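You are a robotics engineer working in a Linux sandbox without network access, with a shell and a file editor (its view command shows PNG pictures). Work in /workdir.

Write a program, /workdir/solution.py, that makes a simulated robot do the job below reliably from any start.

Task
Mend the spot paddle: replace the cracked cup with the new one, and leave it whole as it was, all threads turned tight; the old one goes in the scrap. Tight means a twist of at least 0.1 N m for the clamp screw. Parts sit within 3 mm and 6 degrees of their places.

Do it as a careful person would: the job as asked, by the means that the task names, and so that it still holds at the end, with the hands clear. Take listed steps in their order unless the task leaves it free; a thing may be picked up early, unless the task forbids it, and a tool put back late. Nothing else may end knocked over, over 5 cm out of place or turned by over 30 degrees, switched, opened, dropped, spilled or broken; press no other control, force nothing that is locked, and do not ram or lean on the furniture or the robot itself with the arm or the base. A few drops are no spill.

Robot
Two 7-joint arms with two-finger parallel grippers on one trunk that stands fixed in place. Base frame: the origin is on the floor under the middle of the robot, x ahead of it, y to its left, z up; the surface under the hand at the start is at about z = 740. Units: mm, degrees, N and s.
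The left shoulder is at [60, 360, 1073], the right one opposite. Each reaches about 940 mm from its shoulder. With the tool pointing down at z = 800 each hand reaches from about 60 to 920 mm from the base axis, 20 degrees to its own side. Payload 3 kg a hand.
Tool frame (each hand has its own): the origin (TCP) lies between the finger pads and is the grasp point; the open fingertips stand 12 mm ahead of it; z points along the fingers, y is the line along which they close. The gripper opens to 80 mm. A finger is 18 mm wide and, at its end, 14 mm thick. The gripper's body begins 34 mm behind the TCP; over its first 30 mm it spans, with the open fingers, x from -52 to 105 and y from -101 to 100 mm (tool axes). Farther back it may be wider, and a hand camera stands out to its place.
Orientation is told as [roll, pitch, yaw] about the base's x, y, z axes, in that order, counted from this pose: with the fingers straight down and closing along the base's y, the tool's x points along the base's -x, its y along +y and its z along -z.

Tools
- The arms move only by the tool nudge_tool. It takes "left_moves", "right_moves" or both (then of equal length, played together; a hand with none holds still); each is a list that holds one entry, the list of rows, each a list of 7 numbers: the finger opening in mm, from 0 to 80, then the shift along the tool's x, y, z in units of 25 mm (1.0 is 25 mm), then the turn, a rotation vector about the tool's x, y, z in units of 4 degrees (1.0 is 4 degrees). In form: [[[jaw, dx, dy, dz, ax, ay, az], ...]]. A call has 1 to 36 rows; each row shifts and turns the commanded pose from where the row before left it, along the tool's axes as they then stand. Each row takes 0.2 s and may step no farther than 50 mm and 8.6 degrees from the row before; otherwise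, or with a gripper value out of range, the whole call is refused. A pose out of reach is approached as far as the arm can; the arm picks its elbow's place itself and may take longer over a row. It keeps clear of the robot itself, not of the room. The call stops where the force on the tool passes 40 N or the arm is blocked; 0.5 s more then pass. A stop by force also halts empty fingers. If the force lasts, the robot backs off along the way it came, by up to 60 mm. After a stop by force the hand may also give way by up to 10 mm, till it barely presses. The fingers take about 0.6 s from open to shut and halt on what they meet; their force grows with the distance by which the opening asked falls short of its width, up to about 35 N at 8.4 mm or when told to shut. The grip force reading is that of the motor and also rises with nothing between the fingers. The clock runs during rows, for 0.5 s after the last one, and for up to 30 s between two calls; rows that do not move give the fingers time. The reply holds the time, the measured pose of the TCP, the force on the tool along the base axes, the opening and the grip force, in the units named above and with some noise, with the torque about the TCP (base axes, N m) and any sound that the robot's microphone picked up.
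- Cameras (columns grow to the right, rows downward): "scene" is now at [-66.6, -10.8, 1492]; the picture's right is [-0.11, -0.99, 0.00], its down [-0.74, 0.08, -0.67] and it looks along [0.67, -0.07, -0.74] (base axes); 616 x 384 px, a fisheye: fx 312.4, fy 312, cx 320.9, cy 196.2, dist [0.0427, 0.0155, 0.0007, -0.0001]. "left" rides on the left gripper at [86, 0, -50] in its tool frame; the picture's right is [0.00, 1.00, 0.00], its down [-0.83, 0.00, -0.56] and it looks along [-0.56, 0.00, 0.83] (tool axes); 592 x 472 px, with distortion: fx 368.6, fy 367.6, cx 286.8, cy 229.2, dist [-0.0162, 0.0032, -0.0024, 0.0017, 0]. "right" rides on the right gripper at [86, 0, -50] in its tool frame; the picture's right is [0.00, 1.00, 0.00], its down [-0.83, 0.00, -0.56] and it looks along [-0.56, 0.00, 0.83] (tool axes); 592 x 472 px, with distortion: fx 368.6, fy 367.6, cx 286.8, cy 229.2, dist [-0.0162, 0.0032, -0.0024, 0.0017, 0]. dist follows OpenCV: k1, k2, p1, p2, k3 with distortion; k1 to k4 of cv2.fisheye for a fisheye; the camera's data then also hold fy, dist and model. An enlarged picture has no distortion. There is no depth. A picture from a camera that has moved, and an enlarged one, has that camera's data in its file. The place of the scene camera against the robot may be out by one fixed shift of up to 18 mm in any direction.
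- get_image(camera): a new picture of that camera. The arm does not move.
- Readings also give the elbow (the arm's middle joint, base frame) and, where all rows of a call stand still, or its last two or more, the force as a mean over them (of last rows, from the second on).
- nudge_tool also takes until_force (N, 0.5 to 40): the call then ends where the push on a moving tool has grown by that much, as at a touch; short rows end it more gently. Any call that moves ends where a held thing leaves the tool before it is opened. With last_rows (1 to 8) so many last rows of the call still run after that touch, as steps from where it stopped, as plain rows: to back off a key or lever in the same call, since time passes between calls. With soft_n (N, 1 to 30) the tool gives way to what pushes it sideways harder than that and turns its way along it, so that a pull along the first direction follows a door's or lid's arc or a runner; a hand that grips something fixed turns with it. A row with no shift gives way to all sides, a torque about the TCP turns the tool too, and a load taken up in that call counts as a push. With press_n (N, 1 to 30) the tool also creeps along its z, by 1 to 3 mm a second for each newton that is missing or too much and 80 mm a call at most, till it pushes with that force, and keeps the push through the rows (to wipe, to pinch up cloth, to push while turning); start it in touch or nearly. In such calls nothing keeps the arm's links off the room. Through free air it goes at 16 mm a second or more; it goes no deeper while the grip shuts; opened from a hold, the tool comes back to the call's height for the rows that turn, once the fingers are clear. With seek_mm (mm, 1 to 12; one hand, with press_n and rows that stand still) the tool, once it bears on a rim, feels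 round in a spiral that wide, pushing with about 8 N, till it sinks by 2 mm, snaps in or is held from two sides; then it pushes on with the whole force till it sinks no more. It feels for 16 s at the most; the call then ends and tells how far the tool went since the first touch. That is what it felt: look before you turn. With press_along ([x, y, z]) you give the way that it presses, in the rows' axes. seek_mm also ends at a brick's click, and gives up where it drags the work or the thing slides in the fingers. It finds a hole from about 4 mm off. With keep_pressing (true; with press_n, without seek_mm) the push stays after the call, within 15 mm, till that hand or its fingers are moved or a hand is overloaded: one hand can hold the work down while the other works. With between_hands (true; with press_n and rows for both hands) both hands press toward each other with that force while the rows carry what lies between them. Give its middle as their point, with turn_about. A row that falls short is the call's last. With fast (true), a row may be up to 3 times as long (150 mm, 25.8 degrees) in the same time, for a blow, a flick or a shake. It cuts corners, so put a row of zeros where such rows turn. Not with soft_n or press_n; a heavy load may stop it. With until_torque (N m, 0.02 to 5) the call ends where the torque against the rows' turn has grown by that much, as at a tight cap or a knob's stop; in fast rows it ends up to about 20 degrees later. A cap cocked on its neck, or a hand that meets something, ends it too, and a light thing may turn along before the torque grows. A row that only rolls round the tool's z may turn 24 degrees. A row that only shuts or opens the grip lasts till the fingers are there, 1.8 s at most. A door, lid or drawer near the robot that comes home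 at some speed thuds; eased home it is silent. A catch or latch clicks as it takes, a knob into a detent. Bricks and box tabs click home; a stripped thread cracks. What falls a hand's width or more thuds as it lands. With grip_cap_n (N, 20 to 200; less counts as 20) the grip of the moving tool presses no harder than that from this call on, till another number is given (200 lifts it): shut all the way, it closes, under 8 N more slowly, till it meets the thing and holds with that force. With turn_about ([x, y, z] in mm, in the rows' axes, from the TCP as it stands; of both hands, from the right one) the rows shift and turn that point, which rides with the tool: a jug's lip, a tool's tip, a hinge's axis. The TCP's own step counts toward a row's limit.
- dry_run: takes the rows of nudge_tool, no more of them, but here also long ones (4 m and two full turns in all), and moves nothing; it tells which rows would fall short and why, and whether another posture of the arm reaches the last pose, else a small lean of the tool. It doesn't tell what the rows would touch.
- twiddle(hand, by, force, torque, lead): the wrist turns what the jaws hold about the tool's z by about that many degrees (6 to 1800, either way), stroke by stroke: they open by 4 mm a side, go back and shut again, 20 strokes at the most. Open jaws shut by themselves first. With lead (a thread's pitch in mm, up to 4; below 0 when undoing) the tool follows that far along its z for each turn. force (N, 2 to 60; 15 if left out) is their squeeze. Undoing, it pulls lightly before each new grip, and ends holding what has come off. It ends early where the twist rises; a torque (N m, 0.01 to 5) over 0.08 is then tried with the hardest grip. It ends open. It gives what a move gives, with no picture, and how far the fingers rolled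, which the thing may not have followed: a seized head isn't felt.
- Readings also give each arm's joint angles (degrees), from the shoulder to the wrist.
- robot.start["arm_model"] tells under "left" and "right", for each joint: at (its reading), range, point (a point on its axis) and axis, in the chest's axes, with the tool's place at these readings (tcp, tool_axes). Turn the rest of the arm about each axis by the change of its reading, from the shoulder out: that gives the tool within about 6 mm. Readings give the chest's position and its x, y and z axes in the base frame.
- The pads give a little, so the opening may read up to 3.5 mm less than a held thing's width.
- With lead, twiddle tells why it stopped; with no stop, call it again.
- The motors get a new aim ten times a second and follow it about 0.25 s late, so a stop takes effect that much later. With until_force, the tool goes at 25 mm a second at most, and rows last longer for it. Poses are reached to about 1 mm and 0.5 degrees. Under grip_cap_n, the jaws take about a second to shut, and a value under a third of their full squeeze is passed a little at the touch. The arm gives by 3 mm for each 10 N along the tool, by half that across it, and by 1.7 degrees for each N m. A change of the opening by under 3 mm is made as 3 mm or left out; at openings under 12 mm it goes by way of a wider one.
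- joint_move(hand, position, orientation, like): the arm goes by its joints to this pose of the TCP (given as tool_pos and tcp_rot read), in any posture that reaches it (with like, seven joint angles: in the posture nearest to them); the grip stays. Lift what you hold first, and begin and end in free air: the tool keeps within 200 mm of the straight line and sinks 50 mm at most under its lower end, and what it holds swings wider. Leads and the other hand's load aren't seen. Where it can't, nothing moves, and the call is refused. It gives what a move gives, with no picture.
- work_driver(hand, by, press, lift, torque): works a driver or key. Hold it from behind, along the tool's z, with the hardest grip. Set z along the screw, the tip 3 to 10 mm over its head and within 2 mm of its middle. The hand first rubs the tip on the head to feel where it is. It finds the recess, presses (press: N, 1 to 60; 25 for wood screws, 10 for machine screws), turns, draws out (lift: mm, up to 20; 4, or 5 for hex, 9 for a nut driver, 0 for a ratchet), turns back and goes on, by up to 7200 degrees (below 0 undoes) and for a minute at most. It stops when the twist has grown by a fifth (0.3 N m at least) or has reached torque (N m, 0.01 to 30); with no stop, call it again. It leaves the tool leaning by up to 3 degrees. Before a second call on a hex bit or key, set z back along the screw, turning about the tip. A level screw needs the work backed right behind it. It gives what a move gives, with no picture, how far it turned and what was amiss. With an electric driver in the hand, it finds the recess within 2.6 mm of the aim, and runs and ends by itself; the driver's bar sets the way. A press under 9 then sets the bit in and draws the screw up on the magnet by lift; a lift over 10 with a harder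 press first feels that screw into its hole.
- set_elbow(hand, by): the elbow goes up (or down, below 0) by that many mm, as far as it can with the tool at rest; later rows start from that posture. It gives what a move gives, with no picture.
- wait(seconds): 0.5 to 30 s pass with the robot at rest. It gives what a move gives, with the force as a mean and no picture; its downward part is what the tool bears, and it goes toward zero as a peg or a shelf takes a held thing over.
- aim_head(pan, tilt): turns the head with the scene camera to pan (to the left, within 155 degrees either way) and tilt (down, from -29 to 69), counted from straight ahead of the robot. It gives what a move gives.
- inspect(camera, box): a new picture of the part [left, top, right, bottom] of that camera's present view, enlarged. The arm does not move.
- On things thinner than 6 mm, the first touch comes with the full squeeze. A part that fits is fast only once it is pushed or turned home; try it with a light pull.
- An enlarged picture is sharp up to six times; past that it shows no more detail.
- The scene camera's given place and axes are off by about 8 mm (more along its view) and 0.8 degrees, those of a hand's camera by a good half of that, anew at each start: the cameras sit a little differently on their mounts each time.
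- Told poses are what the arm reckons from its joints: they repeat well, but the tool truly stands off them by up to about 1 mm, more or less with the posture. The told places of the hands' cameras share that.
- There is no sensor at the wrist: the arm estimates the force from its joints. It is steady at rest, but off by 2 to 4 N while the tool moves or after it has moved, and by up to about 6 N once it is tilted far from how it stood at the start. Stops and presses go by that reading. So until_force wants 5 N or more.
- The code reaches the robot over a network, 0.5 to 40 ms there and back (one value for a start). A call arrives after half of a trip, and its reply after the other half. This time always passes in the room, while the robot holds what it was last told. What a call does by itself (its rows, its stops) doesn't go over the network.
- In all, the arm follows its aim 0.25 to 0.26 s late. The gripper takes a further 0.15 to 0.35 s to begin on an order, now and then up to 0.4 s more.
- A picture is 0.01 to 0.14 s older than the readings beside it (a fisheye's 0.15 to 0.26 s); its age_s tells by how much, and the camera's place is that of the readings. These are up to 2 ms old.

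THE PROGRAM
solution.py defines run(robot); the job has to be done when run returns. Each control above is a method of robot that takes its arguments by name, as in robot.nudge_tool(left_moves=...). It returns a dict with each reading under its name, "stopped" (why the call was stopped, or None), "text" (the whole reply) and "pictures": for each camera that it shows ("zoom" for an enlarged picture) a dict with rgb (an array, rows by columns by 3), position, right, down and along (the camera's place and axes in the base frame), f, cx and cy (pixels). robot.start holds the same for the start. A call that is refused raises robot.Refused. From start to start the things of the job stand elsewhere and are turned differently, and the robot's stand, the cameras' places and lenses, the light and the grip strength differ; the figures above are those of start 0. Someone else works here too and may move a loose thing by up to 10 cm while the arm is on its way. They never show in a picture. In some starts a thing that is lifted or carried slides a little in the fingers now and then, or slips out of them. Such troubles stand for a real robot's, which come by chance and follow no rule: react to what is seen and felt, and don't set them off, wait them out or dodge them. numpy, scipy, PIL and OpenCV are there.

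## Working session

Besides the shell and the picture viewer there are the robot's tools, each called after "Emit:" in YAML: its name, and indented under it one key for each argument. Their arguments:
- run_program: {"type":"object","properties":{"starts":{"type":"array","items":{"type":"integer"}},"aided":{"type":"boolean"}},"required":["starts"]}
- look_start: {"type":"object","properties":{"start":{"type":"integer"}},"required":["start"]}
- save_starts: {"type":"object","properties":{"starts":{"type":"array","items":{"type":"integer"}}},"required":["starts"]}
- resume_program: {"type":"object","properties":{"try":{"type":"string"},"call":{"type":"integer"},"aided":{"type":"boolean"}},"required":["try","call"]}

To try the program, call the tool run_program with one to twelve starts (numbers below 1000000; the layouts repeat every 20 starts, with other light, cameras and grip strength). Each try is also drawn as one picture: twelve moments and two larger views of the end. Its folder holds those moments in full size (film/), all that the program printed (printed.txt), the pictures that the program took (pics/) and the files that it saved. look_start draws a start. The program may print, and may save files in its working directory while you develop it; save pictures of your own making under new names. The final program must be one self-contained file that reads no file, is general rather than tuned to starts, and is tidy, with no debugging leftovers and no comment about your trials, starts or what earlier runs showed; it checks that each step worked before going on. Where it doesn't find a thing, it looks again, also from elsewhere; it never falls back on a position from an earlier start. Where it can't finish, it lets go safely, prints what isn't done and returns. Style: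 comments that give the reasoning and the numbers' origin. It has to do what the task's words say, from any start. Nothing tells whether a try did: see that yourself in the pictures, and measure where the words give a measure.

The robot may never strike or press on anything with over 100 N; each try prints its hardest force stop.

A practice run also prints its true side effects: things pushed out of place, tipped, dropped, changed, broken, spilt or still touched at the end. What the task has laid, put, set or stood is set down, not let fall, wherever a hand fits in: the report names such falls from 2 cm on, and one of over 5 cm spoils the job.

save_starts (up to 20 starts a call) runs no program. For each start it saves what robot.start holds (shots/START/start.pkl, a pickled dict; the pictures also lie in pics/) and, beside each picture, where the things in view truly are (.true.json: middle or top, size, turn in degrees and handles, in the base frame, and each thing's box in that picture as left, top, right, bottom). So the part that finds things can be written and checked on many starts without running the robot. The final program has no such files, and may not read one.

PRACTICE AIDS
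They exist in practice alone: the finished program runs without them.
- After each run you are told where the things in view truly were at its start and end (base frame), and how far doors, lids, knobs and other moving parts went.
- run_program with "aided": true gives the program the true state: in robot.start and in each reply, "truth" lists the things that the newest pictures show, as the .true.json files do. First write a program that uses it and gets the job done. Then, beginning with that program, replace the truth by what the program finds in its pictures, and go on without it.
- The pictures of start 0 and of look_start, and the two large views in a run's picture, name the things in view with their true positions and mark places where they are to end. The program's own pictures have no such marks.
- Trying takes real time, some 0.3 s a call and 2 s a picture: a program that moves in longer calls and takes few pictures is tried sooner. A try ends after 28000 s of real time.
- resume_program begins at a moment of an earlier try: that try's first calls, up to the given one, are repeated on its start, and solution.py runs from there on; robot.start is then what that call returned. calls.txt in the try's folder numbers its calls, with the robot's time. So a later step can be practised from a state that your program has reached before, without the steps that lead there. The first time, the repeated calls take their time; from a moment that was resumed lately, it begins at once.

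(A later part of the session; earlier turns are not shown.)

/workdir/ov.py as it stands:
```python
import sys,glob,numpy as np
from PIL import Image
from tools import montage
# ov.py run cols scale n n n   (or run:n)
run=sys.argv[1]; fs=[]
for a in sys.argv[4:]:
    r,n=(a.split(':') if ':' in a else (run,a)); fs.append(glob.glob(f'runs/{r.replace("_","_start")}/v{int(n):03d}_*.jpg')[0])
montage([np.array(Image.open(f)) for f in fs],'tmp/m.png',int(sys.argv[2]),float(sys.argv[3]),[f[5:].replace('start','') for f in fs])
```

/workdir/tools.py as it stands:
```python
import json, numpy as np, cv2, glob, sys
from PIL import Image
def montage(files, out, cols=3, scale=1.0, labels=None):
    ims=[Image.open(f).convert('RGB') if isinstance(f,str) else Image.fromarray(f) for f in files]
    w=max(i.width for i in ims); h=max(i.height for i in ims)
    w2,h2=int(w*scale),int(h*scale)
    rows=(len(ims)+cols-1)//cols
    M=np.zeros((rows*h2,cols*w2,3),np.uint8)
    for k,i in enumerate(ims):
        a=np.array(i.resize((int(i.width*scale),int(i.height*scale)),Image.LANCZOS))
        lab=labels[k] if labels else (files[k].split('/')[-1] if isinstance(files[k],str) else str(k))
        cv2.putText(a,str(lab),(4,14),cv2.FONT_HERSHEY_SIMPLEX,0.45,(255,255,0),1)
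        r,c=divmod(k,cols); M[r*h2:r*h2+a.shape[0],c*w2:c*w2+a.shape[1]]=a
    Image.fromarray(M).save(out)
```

```bash
cd /workdir && grep -A32 -m1 "slipped" runs/041_start164/log.txt | grep -v "^   *[34][0-9] " | cut -c1-200 | sed 's/  */ /g'; python ov.py 041_164 1 0.75 2 3
```

```text
!! Trying again: the screwdriver slipped out of the fingers.
> bring right screwdriver board [-121.5 -257.4 17. 0. 2.3 -0.5]
> find right screwdriver
SEEK v2 screwdriver (array([ 645.9, -285.6, 768.1, 8.1, 0.2, 172.2]), [0.8, 0.58], 'ERR [ 2.2 2.5 -0.5] yaw 86.4 tilt 5/80') 1.2
 50 82.2 r [583.9, -278.7, 861.9] [0.1, 0.0, 139.3] F[-0.2, -1.1, 0.7] T0.28 [] gap 49.8 j7 -147.4 
FIT v3 screwdriver True 0.69 0.64 at [ 646.5 -285.9 767.3 7.4 0.1 172.4] moved [ 233.2 35.8 -164.7 5.8 -94.8 -5.9] ERR [ 2.8 2. -1.9] yaw 86.5 tilt 5/80
 52 85.1 r [648.5, -286.1, 812.0] [-0.1, -5.1, 172.5] F[-1.2, -1.6, 0.3] T0.05 [] gap 49.8 j7 -188.1 
FIT v4 screwdriver True 0.67 0.79 at [ 643.2 -284.1 767.4 7.3 -0.4 173. ] moved [ 3.5 -1.4 -0.2 0. 0.1 0.7] ERR [-0.6 3.1 -1.8] yaw 87.2 tilt 5/80
> pick right screwdriver [ 2. 0. 0. 0. 180. 0.]
 54 86.6 r [643.1, -284.2, 785.1] [0.0, -4.9, 173.0] F[-1.1, -1.1, 4.0] T0.15 [] gap 49.8 j7 -189.7 
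 55 88.2 r [643.0, -284.4, 784.9] [0.6, -4.5, 172.8] F[-1.4, -1.3, 1.7] T0.08 [] gap 49.8 j7 -189.3 row 5 (right hand): F changed by as much as was asked; the commanded p 
!! Trying again: the fingers met something beside the screwdriver.
 56 88.9 r [642.9, -284.4, 785.0] [0.3, -4.7, 173.2] F[-2.5, -1.1, 3.4] T0.06 [] gap 49.8 j7 -189.9 
 57 90.2 r [645.2, -284.6, 814.3] [0.2, -4.8, 173.3] F[-0.5, -0.8, -0.5] T-0.02 [] gap 49.8 j7 -188.8 
 58 91.3 r [644.9, -283.8, 812.1] [-0.3, -5.0, 173.4] F[-1.0, 0.1, -0.3] T0.18 [] gap 49.8 j7 -189.2 
FIT v5 screwdriver True 0.65 0.81 at [ 643. -284.1 767.5 7.3 -0.4 173. ] moved [ 0.2 0. -0. -0. -0. -0. ] ERR [-0.9 3.1 -1.8] yaw 87.1 tilt 5/80
> pick right screwdriver [ 2. 0. 0. 0. 180. 0.]
 60 92.8 r [642.4, -284.1, 785.3] [-0.1, -5.0, 173.3] F[-3.4, -0.3, 4.6] T0.04 [] gap 49.6 j7 -190.5 
 61 94.4 r [642.4, -284.2, 785.2] [0.2, -4.8, 173.1] F[-0.9, 0.1, 2.2] T0.18 [] gap 49.6 j7 -190.2 row 5 (right hand): F changed by as much as was asked; the commanded p 
!! Trying again: the fingers met something beside the screwdriver.
 62 95.1 r [642.5, -284.3, 785.3] [-0.1, -5.0, 173.1] F[-1.9, -0.2, 4.2] T0.21 [] gap 49.8 j7 -190.4 
 63 96.4 r [644.7, -284.9, 814.3] [-0.2, -5.1, 173.2] F[-2.0, -0.6, -0.6] T0.08 [] gap 49.8 j7 -189.3 
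 64 97.6 r [644.6, -284.7, 812.3] [-0.2, -5.0, 173.2] F[-1.4, -0.9, 0.0] T0.21 [] gap 49.8 j7 -189.4 
FIT v6 screwdriver True 0.67 0.81 at [ 642.8 -284. 767.3 7.3 -0.4 173.1] moved [ 0.1 -0.1 -0.1 0. -0. 0.1] ERR [-1. 3. -1.9] yaw 87.3 tilt 5/80
> pick right screwdriver [ 2. 0. 0. 0. 180. 0.]
 66 99.1 r [642.9, -284.0, 784.8] [-0.1, -4.9, 173.0] F[-1.7, -1.7, 5.0] T0.04 [] gap 49.8 j7 -190.6 
```

View /workdir/tmp/m.png

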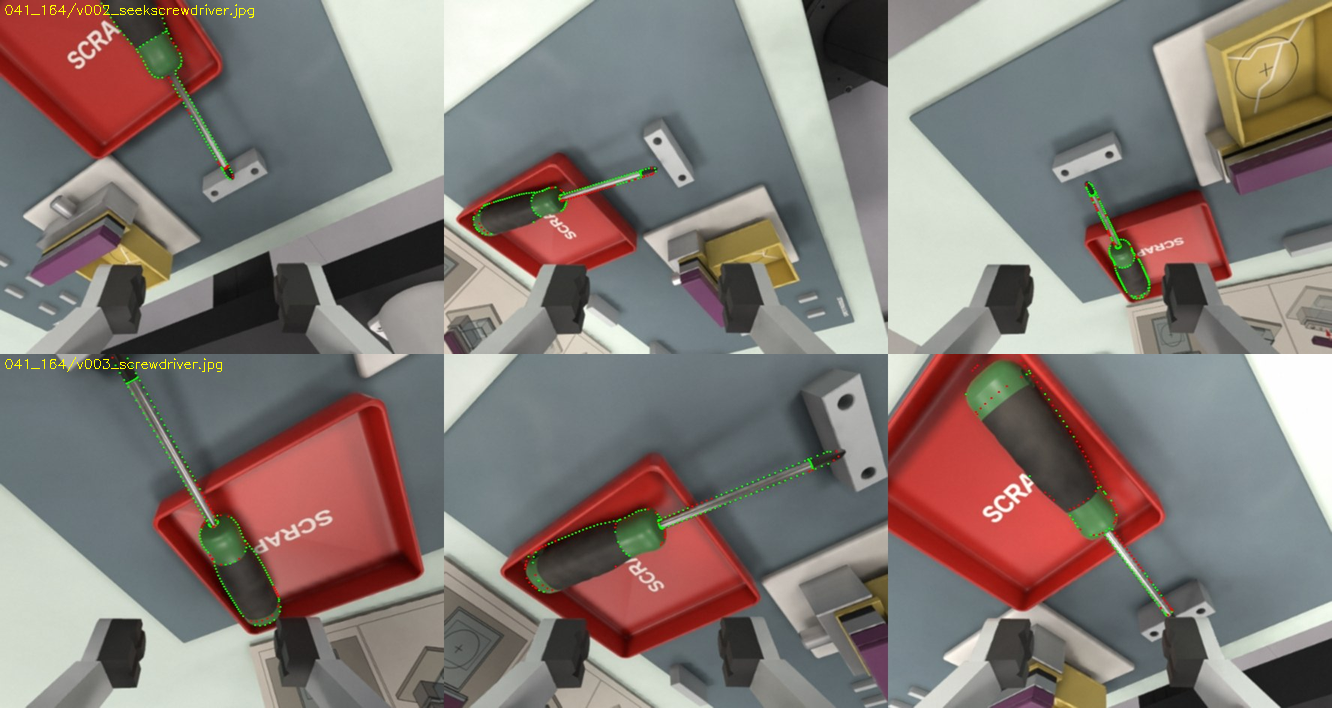

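```bash
cd /workdir && cat mk.sh && wc -l src/*.py && cat src/a_geometry.py src/b_shapes.py
```

```text
#!/bin/bash
# mk.sh [extra dev files]: assemble solution.py
cd /workdir/src; cat a_geometry.py b_shapes.py b_parts.py c_vision.py d_arm.py e_job.py "$@" > ../solution.py; cd ..; python -m py_compile solution.py && wc -l solution.py
   88 src/a_geometry.py
  160 src/b_parts.py
  137 src/b_shapes.py
  267 src/c_vision.py
  175 src/d_arm.py
  643 src/e_job.py
  108 src/x_dev.py
   21 src/y_pivot.py
    5 src/y_short.py
 1604 total
"""Mend the spot paddle: put the new cup in place of the cracked one.

Cover, screws, clamp bar and pad strip come off the carrier's two pins, the
cups are changed, and all goes back in reverse order.  The left hand moves the
flat parts and the new cup; the right one turns the screws with its finger tips
and scraps the old cup.  Things are found by laying their shapes over the hand
cameras' pictures: before each grasp, in the hand, and after letting go.

Units are mm, degrees and N.  Poses are 4 x 4 matrices.
"""
from dataclasses import dataclass
from functools import lru_cache
from itertools import product

import cv2
import numpy as np
from scipy.optimize import least_squares
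from scipy.spatial.transform import Rotation


class Mishap(Exception):
    """A step did not work, but may when tried again."""


class Trouble(Exception):
    """The job cannot go on."""


# ------------------------------------------------------------------ geometry

inv, norm = np.linalg.inv, np.linalg.norm
random = np.random.default_rng(0)
SAME, STILL = np.eye(4), np.zeros(6)
DOWN = np.diag([-1.0, 1.0, -1.0, 1.0])  # the tool at roll, pitch, yaw = 0


def nudge(v):
    """The pose of a shift v[:3] and a rotation vector v[3:], or a stack of them."""
    v = np.array(v, float)
    T = np.zeros(v.shape[:-1] + (4, 4))
    T[..., :3, :3] = Rotation.from_rotvec(v[..., 3:], degrees=True).as_matrix()
    T[..., :3, 3], T[..., 3, 3] = v[..., :3], 1
    return T


def as_nudge(T):
    return np.r_[T[:3, 3], Rotation.from_matrix(T[:3, :3]).as_rotvec(degrees=True)]


def pose(x=0.0, y=0.0, z=0.0, yaw=0.0):
    return nudge([x, y, z, 0, 0, yaw])


def turn(x=0.0, y=0.0, z=0.0):
    return nudge([0, 0, 0, x, y, z])


def raised(T, dz):
    return pose(z=dz) @ T


def carry(T, points):
    return points @ T[:3, :3].T + T[:3, 3]


def heading(T):
    """The yaw, read from the y axis, which stays level when a tool pitches."""
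    return np.degrees(np.arctan2(-T[0, 1], T[1, 1]))


def tilt(T):
    """The angle between the pose's z axis and the upright."""
    return np.degrees(np.arccos(np.clip(T[2, 2], -1, 1)))


def level(T):
    """The pose stood upright on the board."""
    return pose(*T[:2, 3], BOARD_TOP, heading(T))


def wrap(angle):
    return (angle + 180) % 360 - 180


def apart(A, B):
    """The distance and the angle between two poses."""
    v = as_nudge(inv(A) @ B)
    return norm(v[:3]), norm(v[3:])


# -------------------------------------------------------------------- shapes

class Shape:
    """What a thing shows and what it hides, in its own frame.

    A row of `edges` is a point, the edge's direction there, the normals of
    the two faces that meet in it, and 1 if it shows only as an outline.
    A row of `spots` is a point on a face, its normal and its colour.
    `solids` are boxes, each a pose and three half sizes.
    """

    def __init__(self, edges=(), spots=(), solids=()):
        self.edges = np.reshape(edges, (-1, 13))
        self.spots = np.reshape(spots, (-1, 7))
        self.solids = list(solids)

    def __add__(self, other):
        return Shape(np.r_[self.edges, other.edges], np.r_[self.spots, other.spots], self.solids + other.solids)

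    def at(self, T):
        def moved(rows):
            vectors = rows[:, :-1].reshape(-1, 3) @ T[:3, :3].T
            rows = np.c_[vectors.reshape(len(rows), rows.shape[1] - 1), rows[:, -1]]
            rows[:, :3] += T[:3, 3]
            return rows
        return Shape(moved(self.edges), moved(self.spots), [(T @ S, half) for S, half in self.solids])

    @property
    def points(self):
        return self.edges[:, :3]

    @property
    def middle(self):
        return (self.points.min(0) + self.points.max(0)) / 2

    def distances(self, points):
        """How far each point is outside the solids; below 0 inside."""
        return np.min([np.max(abs(carry(inv(S), points)) - half, axis=1) for S, half in self.solids], axis=0)

    def room(self, other):
        """The least gap between two shapes; below 0 where they overlap."""
        return min(self.distances(other.points).min(initial=np.inf), other.distances(self.points).min())

    def outside(self):
        """The shape without what is buried in it."""
        def free(points, ways):
            return np.all([self.distances(points + reach * ways) > 0 for reach in (1.5, 4, 8, 12)], axis=0)
        return Shape(self.edges[free(self.points, self.edges[:, 6:9] + self.edges[:, 9:12])],
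                     self.spots[free(self.spots[:, :3], self.spots[:, 3:6])], self.solids)


def union(shapes):
    return sum(shapes, Shape())


def spread(low, high, step):
    """Points about `step` apart that keep half a step off both ends."""
    count = max(2, round((high - low) / step))
    return low + (np.arange(count) + 0.5) * (high - low) / count


def box(x, y, z, colour=None, rounded=0.0, step=3.0):
    low, high = np.transpose([x, y, z]).astype(float)
    middle, half, axes = (low + high) / 2, (high - low) / 2, np.eye(3)
    # A rounded edge has no crease to see; three outlines stand in for it.
    sectors = np.radians([(0, 30), (30, 60), (60, 90)] if rounded else [(0, 90)])
    edges, spots = [], []
    for i, j, k in (0, 1, 2), (1, 2, 0), (2, 0, 1):
        for a, b in product((axes[j], -axes[j]), (axes[k], -axes[k])):
            for first, last in sectors:
                n1, n2, out = (a * np.cos(t) + b * np.sin(t) for t in (first, last, (first + last) / 2))
                corner = middle + (a + b) * (half - rounded) + out * rounded
                edges += [np.r_[corner + axes[i] * s, axes[i], n1, n2, rounded > 0]
                          for s in spread(rounded - half[i], half[i] - rounded, step)]
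        if colour is not None and min(half[j], half[k]) > 4:
            spots += [np.r_[middle + n * half + axes[j] * s + axes[k] * t, n, colour] for n in (axes[i], -axes[i])
                      for s in spread(-half[j], half[j], 3 * step) for t in spread(-half[k], half[k], 3 * step)]
    return Shape(edges, spots, [(pose(*middle), half - 0.2 * rounded)])


def tub(x, y, z, wall, colour, step=3.0):
    """A box that is open at the top."""
    outer = box(x, y, z, colour, step=step)
    (x0, x1), (y0, y1) = np.add([x, y], [wall, -wall])
    rim = box((x0, x1), (y0, y1), z, step=step).edges
    rim = rim[np.isclose(rim[:, 2], z[1])]
    rim[:, 6:12] = 0, 0, 1, 0, 0, 1
    sides = (x, y, (z[0], z[0] + wall)), ((x[0], x0), y, z), ((x1, x[1]), y, z), (x, (y[0], y0), z), (x, (y1, y[1]), z)
    outer.spots[outer.spots[:, 5] > 0, 2] = z[0] + wall  # from the lid to the floor
    return Shape(np.r_[outer.edges, rim], outer.spots, [box(*side, step=99).solids[0] for side in sides])


def spokes(count):
    angles = np.arange(count) * 2 * np.pi / count
    return np.c_[np.cos(angles), np.sin(angles), 0 * angles]


def ring(x, y, z, radius, facing=1):
    """The rim of a hole in a face that looks up (or down)."""
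    up = np.array([0, 0, facing])
    return Shape([np.r_[[x, y, z] + radius * out, np.cross(up, out), up, up, 0] for out in spokes(12)])


def rod(x, y, z, radius, step=2.0):
    """The outline of an upright cylinder."""
    rays = spokes(20)
    edges = [np.r_[[x, y, height] + radius * (a + b) / norm(a + b), 0, 0, 1, a, b, 1]
             for a, b in zip(rays, np.roll(rays, 1, 0)) for height in spread(*z, step)]
    return Shape(edges, solids=[(pose(x, y, np.mean(z)), np.array([0.75 * radius, 0.75 * radius, np.ptp(z) / 2]))])


def disc(x, y, z, radius, facing=1):
    """The rim of a cylinder's end."""
    up = np.array([0, 0, facing])
    return Shape([np.r_[[x, y, z] + radius * out, np.cross(up, out), up, out, 0] for out in spokes(20)])


def lathe(profile, step=3.0):
    """A round shape along the x axis, from rows of place, radius, and the colour from there on."""
    along, rays = np.array([1, 0, 0]), np.roll(spokes(24), 1, axis=1)
    edges, spots, solids, before = [], [], [], None
    for (x0, r0, colour), (x1, r1, _) in zip(profile, profile[1:]):
        length = np.hypot(x1 - x0, r1 - r0)
        normals = ((x1 - x0) * rays - (r1 - r0) * along) / length
        for k, ray in enumerate(rays):
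            out = (ray + rays[k - 1]) / norm(ray + rays[k - 1])
            first, way = x0 * along + r0 * out, (x1 - x0) * along + (r1 - r0) * out
            edges += [np.r_[first + t * way, way / length, normals[k], normals[k - 1], 1] for t in spread(0, 1, step / length)]
            if before:  # the joint is a line where the colour changes, else only an outline
                edges.append(np.r_[x0 * along + r0 * ray, np.cross(along, ray), before[0][k], normals[k], before[1] == colour])
            if k % 4 == 0 and min(length, r0) > 4:
                spots += [np.r_[first + t * way, normals[k], colour] for t in spread(0, 1, 3 * step / length)]
        solids.append((pose((x0 + x1) / 2), np.array([x1 - x0 + 1.4, 0.8 * (r0 + r1), 0.8 * (r0 + r1)]) / 2))
        before = normals, colour
    return Shape(edges, spots, solids)
```

```bash
cd /workdir && cat src/b_parts.py src/d_arm.py
```

```text
# ------------------------------------------------- the parts, as they measure

# A colour is log(red / green), log(blue / green) and log(brightness), then how
# far each of them strays with light, shade and gloss.
SLATE, WHITE, STEEL, BLACK, PURPLE, YELLOW, BLUE, RED, GREEN, GREY = range(10)
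COLOURS = np.array([(-0.12, 0.03, 4.50, 0.09, 0.09, 0.7), (0.01, -0.04, 4.95, 0.10, 0.11, 0.7),
                    (0.01, -0.03, 4.70, 0.09, 0.13, 0.9), (0.00, 0.00, 3.50, 0.15, 0.15, 0.6),
                    (0.38, 0.26, 4.35, 0.30, 0.27, 0.9), (0.14, -0.65, 4.55, 0.22, 0.45, 1.0),
                    (-0.39, 0.20, 4.45, 0.21, 0.20, 0.9), (1.05, -0.09, 4.10, 0.85, 0.30, 1.3),
                    (-0.46, -0.38, 4.15, 0.30, 0.30, 0.9), (0.01, -0.05, 3.80, 0.15, 0.15, 0.8)])

BOARD_TOP = 748  # an 8 mm board on the table at z = 740
PIN_TOP = 63     # above the carrier's foot
PIN_Y, SCREW_Y = 14, 36  # from the middle of the stack


def holes(z, facing=1):
    return union(ring(0, side * y, z, radius, facing) for side in (1, -1) for y, radius in ((PIN_Y, 3.0), (SCREW_Y, 3.5)))


def slat(thickness, colour):
    return box((-11, 11), (-50, 50), (0, thickness), colour) + holes(thickness) + holes(0, -1)


def cup(colour):
    return box((-17, 11), (-50, 50), (0, 3), colour) + holes(3) + holes(0, -1) + tub((-93, -17), (-36, 36), (-22.7, 11), 3, colour)


@lru_cache(None)
def hand(gap):
    """Fingers, body, the box on its back and the camera, in the tool's frame."""
    finger = box((-9.5, 9.5), (0, 14), (-12, 12), step=4) + box((-11, 11), (2, 26), (-35, -12), step=6)
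    return (union(finger.at(turn(z=a) @ pose(y=gap / 2)) for a in (0, 180)) + box((-26, 26), (-101, 101), (-110, -34), step=8)
            + box((-56, -26), (-20, 20), (-90, -45), step=12) + box((66, 110), (-20, 20), (-90, -36), step=12))


# Each part of the stack has its origin on its underside, between the pins.
CARRIER = (box((-103, 47), (-70, 70), (0, 8.5), WHITE, rounded=3.5, step=4) + box((-15, 23), (-52, 52), (8.5, 41), STEEL)
           + rod(0, 0, (23, 45), 8, step=3).at(nudge([0, 0, 24, 0, 90, 0]))
           + union(rod(0, side * PIN_Y, (41, PIN_TOP - 1), 2.5) + ring(0, side * PIN_Y, PIN_TOP, 1.7) + ring(0, side * SCREW_Y, 41, 3)
                   for side in (1, -1)))
SKIRT = box((-11, 11), (-50, 50), (0, 8), PURPLE)  # of the cover, whose rounded cap hides the skirt's upper edges
COVER = Shape(SKIRT.edges[SKIRT.points[:, 2] < 8], SKIRT.spots, SKIRT.solids) + box((-11, 11), (-50, 50), (8, 12), PURPLE, rounded=1.5)
SCREW = (rod(0, 0, (0, 2.5), 5.5, step=1.2) + disc(0, 0, 4, 4.35) + disc(0, 0, 2.5, 5.5) + disc(0, 0, 0, 5.5, -1)
         + rod(0, 0, (-21.8, 0), 3) + disc(0, 0, -21.8, 3, -1) + disc(0, 0, -22.8, 2.2, -1)
         + Shape(spots=[np.r_[0, 0, z, n, STEEL] for z in (-20, -15, -10, -5, 2) for n in spokes(4)]))
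# The screwdriver's origin is as far from its handle's end as can swing through under the palm.
TIP = 172
BLADE = [(71, 2.9, STEEL), (158, 2.9, BLACK), (167, 2.9, BLACK), (TIP, 0.8, BLACK)]
DRIVER = lathe([(-34, 3, GREEN), (-32.5, 9, GREEN), (-30, 13.2, GREEN), (-26.5, 15.7, GREEN), (-18.5, 16.6, GREY), (18, 16.1, GREY),
                (30, 15.3, GREY), (46, 12.5, GREEN), (53, 12.3, GREEN), (61, 13, GREEN), (66, 12, GREEN), (69.5, 9, GREEN), *BLADE])
TRAY = tub((-69.6, 69.6), (-69.6, 69.6), (0, 24.7), 2.3, RED, step=5)

# The board, from the middle of its top, bears a stand with two holes for the
# screws, three pairs of rests for the flat parts, and two ledges for cups.
BOARD = (box((-170, 170), (-290, 290), (-8, 0), rounded=2.3, step=10)
         + Shape(spots=[(x, y, 0, 0, 0, 1, SLATE) for x in range(-150, 50, 40) for y in (-110, -90, 90, 110, 130)]))
STAND_AT, STAND_HOLES = pose(-70, -157.5), [pose(0, side * 22.5, 25) for side in (1, -1)]
STAND = box((-8.5, 8.5), (-31.1, 31.1), (0, 25), STEEL) + union(ring(0, 0, 0, 3.3).at(hole) for hole in STAND_HOLES)
RESTS = [pose(x, 190, 8) for x in (-122, -65, -8)]
FITTINGS = (union(box((-11, 11), (y - 4, y + 4), (-8, 0), step=4).at(rest) for rest in RESTS for y in (-25, 25))
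            + union(box((144.5, 156.5), (y - 30, y + 30), (0, 22.7), step=4) for y in (30, 200)))
CARRIER_AT = pose(-30)
# The leaflet leans back by 36 degrees behind the board; this is as near as it may stand.
LEAFLET = box((0, 20), (-265, 265), (0, 330), step=20).at(nudge([185, 0, -8, 0, 36, 0]))
TABLE = Shape(solids=[(pose(z=BOARD_TOP - 58), np.array([2000, 2000, 50]))])


@dataclass(eq=False)
class Grip:
    tool: np.ndarray  # the tool's pose in the thing's frame
    opening: int      # of the fingers as they come and go
    width: float      # of what they shut on


@dataclass(eq=False)
class Thing:
    name: str
    shape: Shape
    grips: list = ()         # the best first
    twins: list = (SAME,)    # turns that leave it looking the same
    lies: list = (SAME,)     # the attitudes that it can come to rest in
    seat: np.ndarray = None  # its place on the carrier
    pose: np.ndarray = None  # while it is loose
    place: "Place" = None    # while it sits on pins or in a hole, and so goes with their base
    lost: bool = False       # dropped, or not where it was thought to be

    @property
    def where(self):
        return self.place.pose if self.place else self.pose

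    def lying(self, T):
        """The pose that it has at that spot of the board when it lies as usual."""
        return raised(level(T) @ self.lies[0], -self.shape.at(self.lies[0]).points[:, 2].min())

    def loosen(self):
        self.pose, self.place = self.where, None


@dataclass(eq=False)
class Place:
    base: Thing
    offset: np.ndarray
    depth: float = 0   # how far the thing has to be let in, over pins or into a hole
    play: float = 2.5  # how far off it may end
    fall: float = 0.7  # how far above its place it is let go, to spare the arm a knock
    turn: float = 180  # how far it may end turned

    @property
    def pose(self):
        return self.base.pose @ self.offset

    @property
    def release(self):
        return raised(self.pose, self.fall)

    def holds(self, thing):
        """Whether the thing is there.  Those set aside may as well lie 8 mm lower, beside their rests."""
        middle = thing.shape.middle
        off = carry(inv(self.pose) @ thing.where, middle) - middle
        return (norm(off[:2]) < self.play and abs(off[2]) < min(self.play, 11)
                and tilt(thing.where) < min(2 * self.play, 12) and apart(self.pose, thing.where)[1] <= self.turn)


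def spins(count):
    return [turn(z=angle) for angle in sorted(wrap(np.arange(count) * 360 / count), key=abs)]


def flat_part(name, shape, seat, tips, along, opening=34):
    """The fingers come down to `tips` above its underside, at one of these places along it.

    The leaning grips are for a part that has come to lie aslant.
    """
    grips = [Grip(spin @ pose(0, y, 12 + z, -90) @ DOWN @ turn(y=lean), opening, 22)
             for lean in (0, 20, -20) for z in tips for y in along for spin in spins(2)]
    return Thing(name, shape, grips, spins(2), [turn(x=angle) for angle in (0, 0, 15, 30, 45)] + [turn(y=90)], pose(z=seat))


def cup_part(name, colour):
    """It is taken across its box, or else by one of its walls."""
    grips = [Grip(pose(x, 0, z, yaw) @ DOWN, 80, 72) for yaw in (180, 0) for z in (6, 14) for x in (-55, -35, -75)]
    grips += [Grip(pose(x, y, 12, yaw + half) @ DOWN, 16, 3) for half in (0, 180)
              for x, y, yaw in ((-55, 34.5, 180), (-55, -34.5, 180), (-91.5, 0, 90))]
    grips += [Grip(pose(-55, 0, 0) @ turn(y=lean) @ pose(yaw=yaw) @ DOWN, 80, 72) for lean in (20, -20, 45, -45) for yaw in (180, 0)]
    lies = [SAME] * 4 + [turn(**{axis: angle}) for axis in "xy" for angle in (25, -25, 90, -90)] + [turn(x=180)]
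    return Thing(name, cup(colour), grips, lies=lies, seat=pose(z=41))


def screw_part(name, side):
    """It is taken by its head: deeply where that stands proud, else with the very tips, one of which can feel the stand."""
    grips = [Grip(spin @ pose(0, 0, z, yaw) @ DOWN, 18, 11) for z, yaw in ((9.5, 90), (12.9, 0)) for spin in spins(8)]
    return Thing(name, SCREW, grips, spins(8), [turn(x=84)] * 4 + [turn(x=180)], pose(0, side * SCREW_Y, 58))


def screwdriver():
    """It lies with its tip 2.3 degrees down, and is taken across its handle; for work, at its origin."""
    grips = [Grip(pose(x, 0, 0, yaw) @ DOWN, 50, width) for x, width in ((2, 33), (20, 32.5), (35, 31)) for yaw in (0, 180)]
    return Thing("screwdriver", DRIVER, grips, lies=[turn(y=angle) for angle in (2.3, 2.3, 2.3, 10, -10, -25)])


# ---------------------------------------------------------------------- arms

# The pads let a thing slide only along them, mostly downward, and turn only about the line between them.
SLIDES = [0.8, 0.4, 2.5, 0.7, 4, 0.7], [3, 0.5, 4, 1, 8, 1], [8, 0.5, 8, 1, 20, 1]


class Arm:
    """One arm with its camera, moved to poses in the base frame."""

    def __init__(self, robot, name):
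        self.robot, self.name = robot, name
        self.side = 1 if name == "left" else -1
        self.shoulder = np.array([60, 360 * self.side, 1073])
        self.reply, self.jaw, self.yaw = robot.start, 80, 0
        self.resync()
        told, camera = robot.start["pictures"][name], np.eye(4)
        camera[:3] = np.transpose([told[key] for key in ("right", "down", "along", "position")])
        self.mount, self.cast = inv(self.pose) @ nudge(as_nudge(camera)), np.zeros(3)
        self.load = self.grip = None  # what it holds, and how
        self.heard = ""

    def reading(self, what):
        return self.reply[f"{self.name}_{what}"]

    @property
    def pose(self):
        T = np.eye(4)
        T[:3, :3] = Rotation.from_euler("xyz", self.reading("tcp_rot"), degrees=True).as_matrix()
        T[:3, 3] = self.reading("tool_pos")
        return T @ DOWN

    @property
    def gap(self):
        return self.reading("finger_gap")

    @property
    def lag(self):
        """How far the tool is held above its aim; it pushes with 3.3 N a mm."""
        return self.pose[2, 3] - self.aim[2, 3]

    @property
    def body(self):
        """The hand and its load, in the tool's frame."""
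        return hand(round(self.gap)) + (self.load.shape.at(inv(self.grip.tool)) if self.load else Shape())

    # Rows add to the pose last commanded, not to the one reached, so that
    # pose is kept account of as `aim`.

    def set_aim(self, T):
        self.aim = T
        self.yaw += wrap(heading(T) - self.yaw)

    def resync(self):
        """After a stop, the robot commands the pose that the tool has."""
        self.set_aim(self.pose)
        self.readings = 1

    def send(self, steps, free=False, **options):
        """Plays (opening, step) pairs.  False if the arm was stopped or fell short."""
        for first in range(0, len(steps), 36):
            some = steps[first:first + 36]
            rows = [[float(jaw), *map(float, np.divide(v, [25, 25, 25, 4, 4, 4]))] for jaw, v in some]
            self.reply = self.robot.nudge_tool(**{self.name + "_moves": [rows]}, **options)
            self.heard += str(self.reply.get("heard", ""))
            for self.jaw, v in some:
                self.set_aim(self.aim @ nudge(v))
            stopped = self.reply["stopped"]
            if stopped:
                self.resync()
                if "left the tool" in stopped:
                    self.send([(self.jaw, STILL)] * 5)  # the fingers tell only once they have shut
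            if self.load and not self.grasps():
                thing, self.load = self.load, None
                thing.pose, thing.lost = self.pose @ inv(self.grip.tool), True
                raise Mishap(f"the {thing.name} slipped out of the fingers")
            if stopped:
                return False
        if free:
            # In free air the reading is the aim plus some 0.5 mm and 0.3
            # degrees of joint friction.  Angles are averaged for longer,
            # since their error grows into a shift on every long move.
            self.readings = min(self.readings + 1, 12)
            error = as_nudge(inv(self.aim) @ self.pose)
            if norm(error[:3]) > 6 or norm(error[3:]) > 3:
                self.resync()
                return False
            self.set_aim(self.aim @ nudge(np.r_[error[:3] / 2, error[3:] / self.readings]))
        return True

    def set_jaw(self, jaw):
        return self.send([(jaw, STILL)]) or self.send([(jaw, STILL)])

    def grasps(self):
        """Whether the opening suits the grip; the pads give by up to 3.5 mm."""
        return max(0.5, self.grip.width - 4) < self.gap < self.grip.width + 2

    def wrist_middle(self, point):
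        """The yaw in the middle of the last joint's range, -209 to 119 degrees."""
        out = point - self.shoulder
        return np.degrees(np.arctan2(out[1], out[0])) - 45 * self.side

    def reaches(self, T):
        return abs(wrap(heading(T) - self.wrist_middle(T[:3, 3]))) < 158 and tilt(T) > 130

    def line(self, A, yaw_a, B, yaw_b, stride):
        """The steps of a straight move, at most `stride` mm and 8 degrees each."""
        lean_a, lean_b = (pose(yaw=-yaw) @ T for yaw, T in ((yaw_a, A), (yaw_b, B)))
        lean = np.r_[0, 0, 0, as_nudge(inv(lean_a) @ lean_b)[3:]]
        count = int(max(norm(B[:3, 3] - A[:3, 3]) / stride, (abs(yaw_b - yaw_a) + norm(lean)) / 8) + 0.999)
        way = []
        for t in np.linspace(0, 1, count + 1):
            T = pose(yaw=yaw_a + t * (yaw_b - yaw_a)) @ lean_a @ nudge(t * lean)
            T[:3, 3] = (1 - t) * A[:3, 3] + t * B[:3, 3]
            way.append(T)
        return [(self.jaw, as_nudge(inv(a) @ b)) for a, b in zip(way, way[1:])]

    def move(self, goal, stride=8, rest=0, free=True, **options):
        """Goes straight to a pose nearby; `rest` more rows let the arm settle."""
        steps = self.line(self.aim, self.yaw, goal, self.yaw + wrap(heading(goal) - self.yaw), stride)
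        return self.send(steps + [(self.jaw, STILL)] * rest, free, **options)

    def travel(self, goal, ceiling):
        """Goes up till hand and load are above that height, across, and down to the pose."""
        points, middle = self.body.points, self.wrist_middle(goal[:3, 3])
        yaw = middle + wrap(heading(goal) - middle)
        if norm(goal[:2, 3] - self.aim[:2, 3]) < 8 and apart(goal, self.aim)[1] < 8:
            return self.move(goal, rest=2)
        start, end = (raised(T, max(0, ceiling - carry(T, points)[:, 2].min())) for T in (self.aim, goal))
        steps = self.line(self.aim, self.yaw, start, self.yaw, 20)
        steps += self.line(start, self.yaw, end, yaw, 25 if self.load else 40)
        return self.send(steps + self.line(end, yaw, goal, yaw, 15) + [(self.jaw, STILL)] * 2, free=True)

    def lower(self, goal, force=12):
        """Goes gently down to a pose; gives how far short of it the tool is held up."""
        for _ in range(4):  # a knock in passing also ends the call, so go on while that gains
            before = self.pose
            if self.move(goal, 1.5, free=False, until_force=force) or apart(before, self.pose)[0] < 0.7:
                break
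        return self.pose[2, 3] - goal[2, 3]

    def touch(self, goal):
        """Feels for a surface at about this pose, with 8 N; gives how far above the pose it is.

        It creeps at 1.5 mm a second: at four times that, the heavy arm already knocks hard on a fixed thing.
        """
        self.move(raised(goal, 2.5))
        self.move(raised(goal, -2.5), 0.3, free=False)
        return self.pose[2, 3] - goal[2, 3]

    def lookout(self, point, distance, yaw):
        """The upright pose that puts a point in the middle of the picture."""
        T = pose(yaw=yaw) @ DOWN
        T[:3, 3] = point - carry(T @ self.mount, np.array([0, 0, distance]))
        return T

    def view(self):
        picture = self.robot.get_image(camera=self.name)["pictures"][self.name]
        return View(picture, self.pose @ self.mount, self.body.at(self.pose), self.cast)

    def check_grip(self, shape=None, doubts=SLIDES):
        """Measures how the load, or this part of it, now lies in the fingers.  Gives the share of its edges that are seen."""
        shape, T = shape or self.load.shape, inv(self.grip.tool)
        box = [190, 230, 390, 440] if shape is SCREW else None  # the finger tips, enlarged
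        reply = self.robot.inspect(camera=self.name, box=box) if box else self.robot.get_image(camera=self.name)
        views = [View(reply["pictures"]["zoom" if box else self.name], self.mount, hand(round(self.gap)), self.cast)]
        # One picture tells depth poorly, so a wider slide has to be plain to be believed.
        best = -1
        for doubt in doubts:
            found = refine(shape, T, views, doubt, Shape(), pivot=np.array([0, 0, 8]))
            share = support(shape, found, views, Shape())[0]
            if share > best + 0.09:
                best, self.grip = share, Grip(inv(found), self.grip.opening, self.grip.width)
        return best
```

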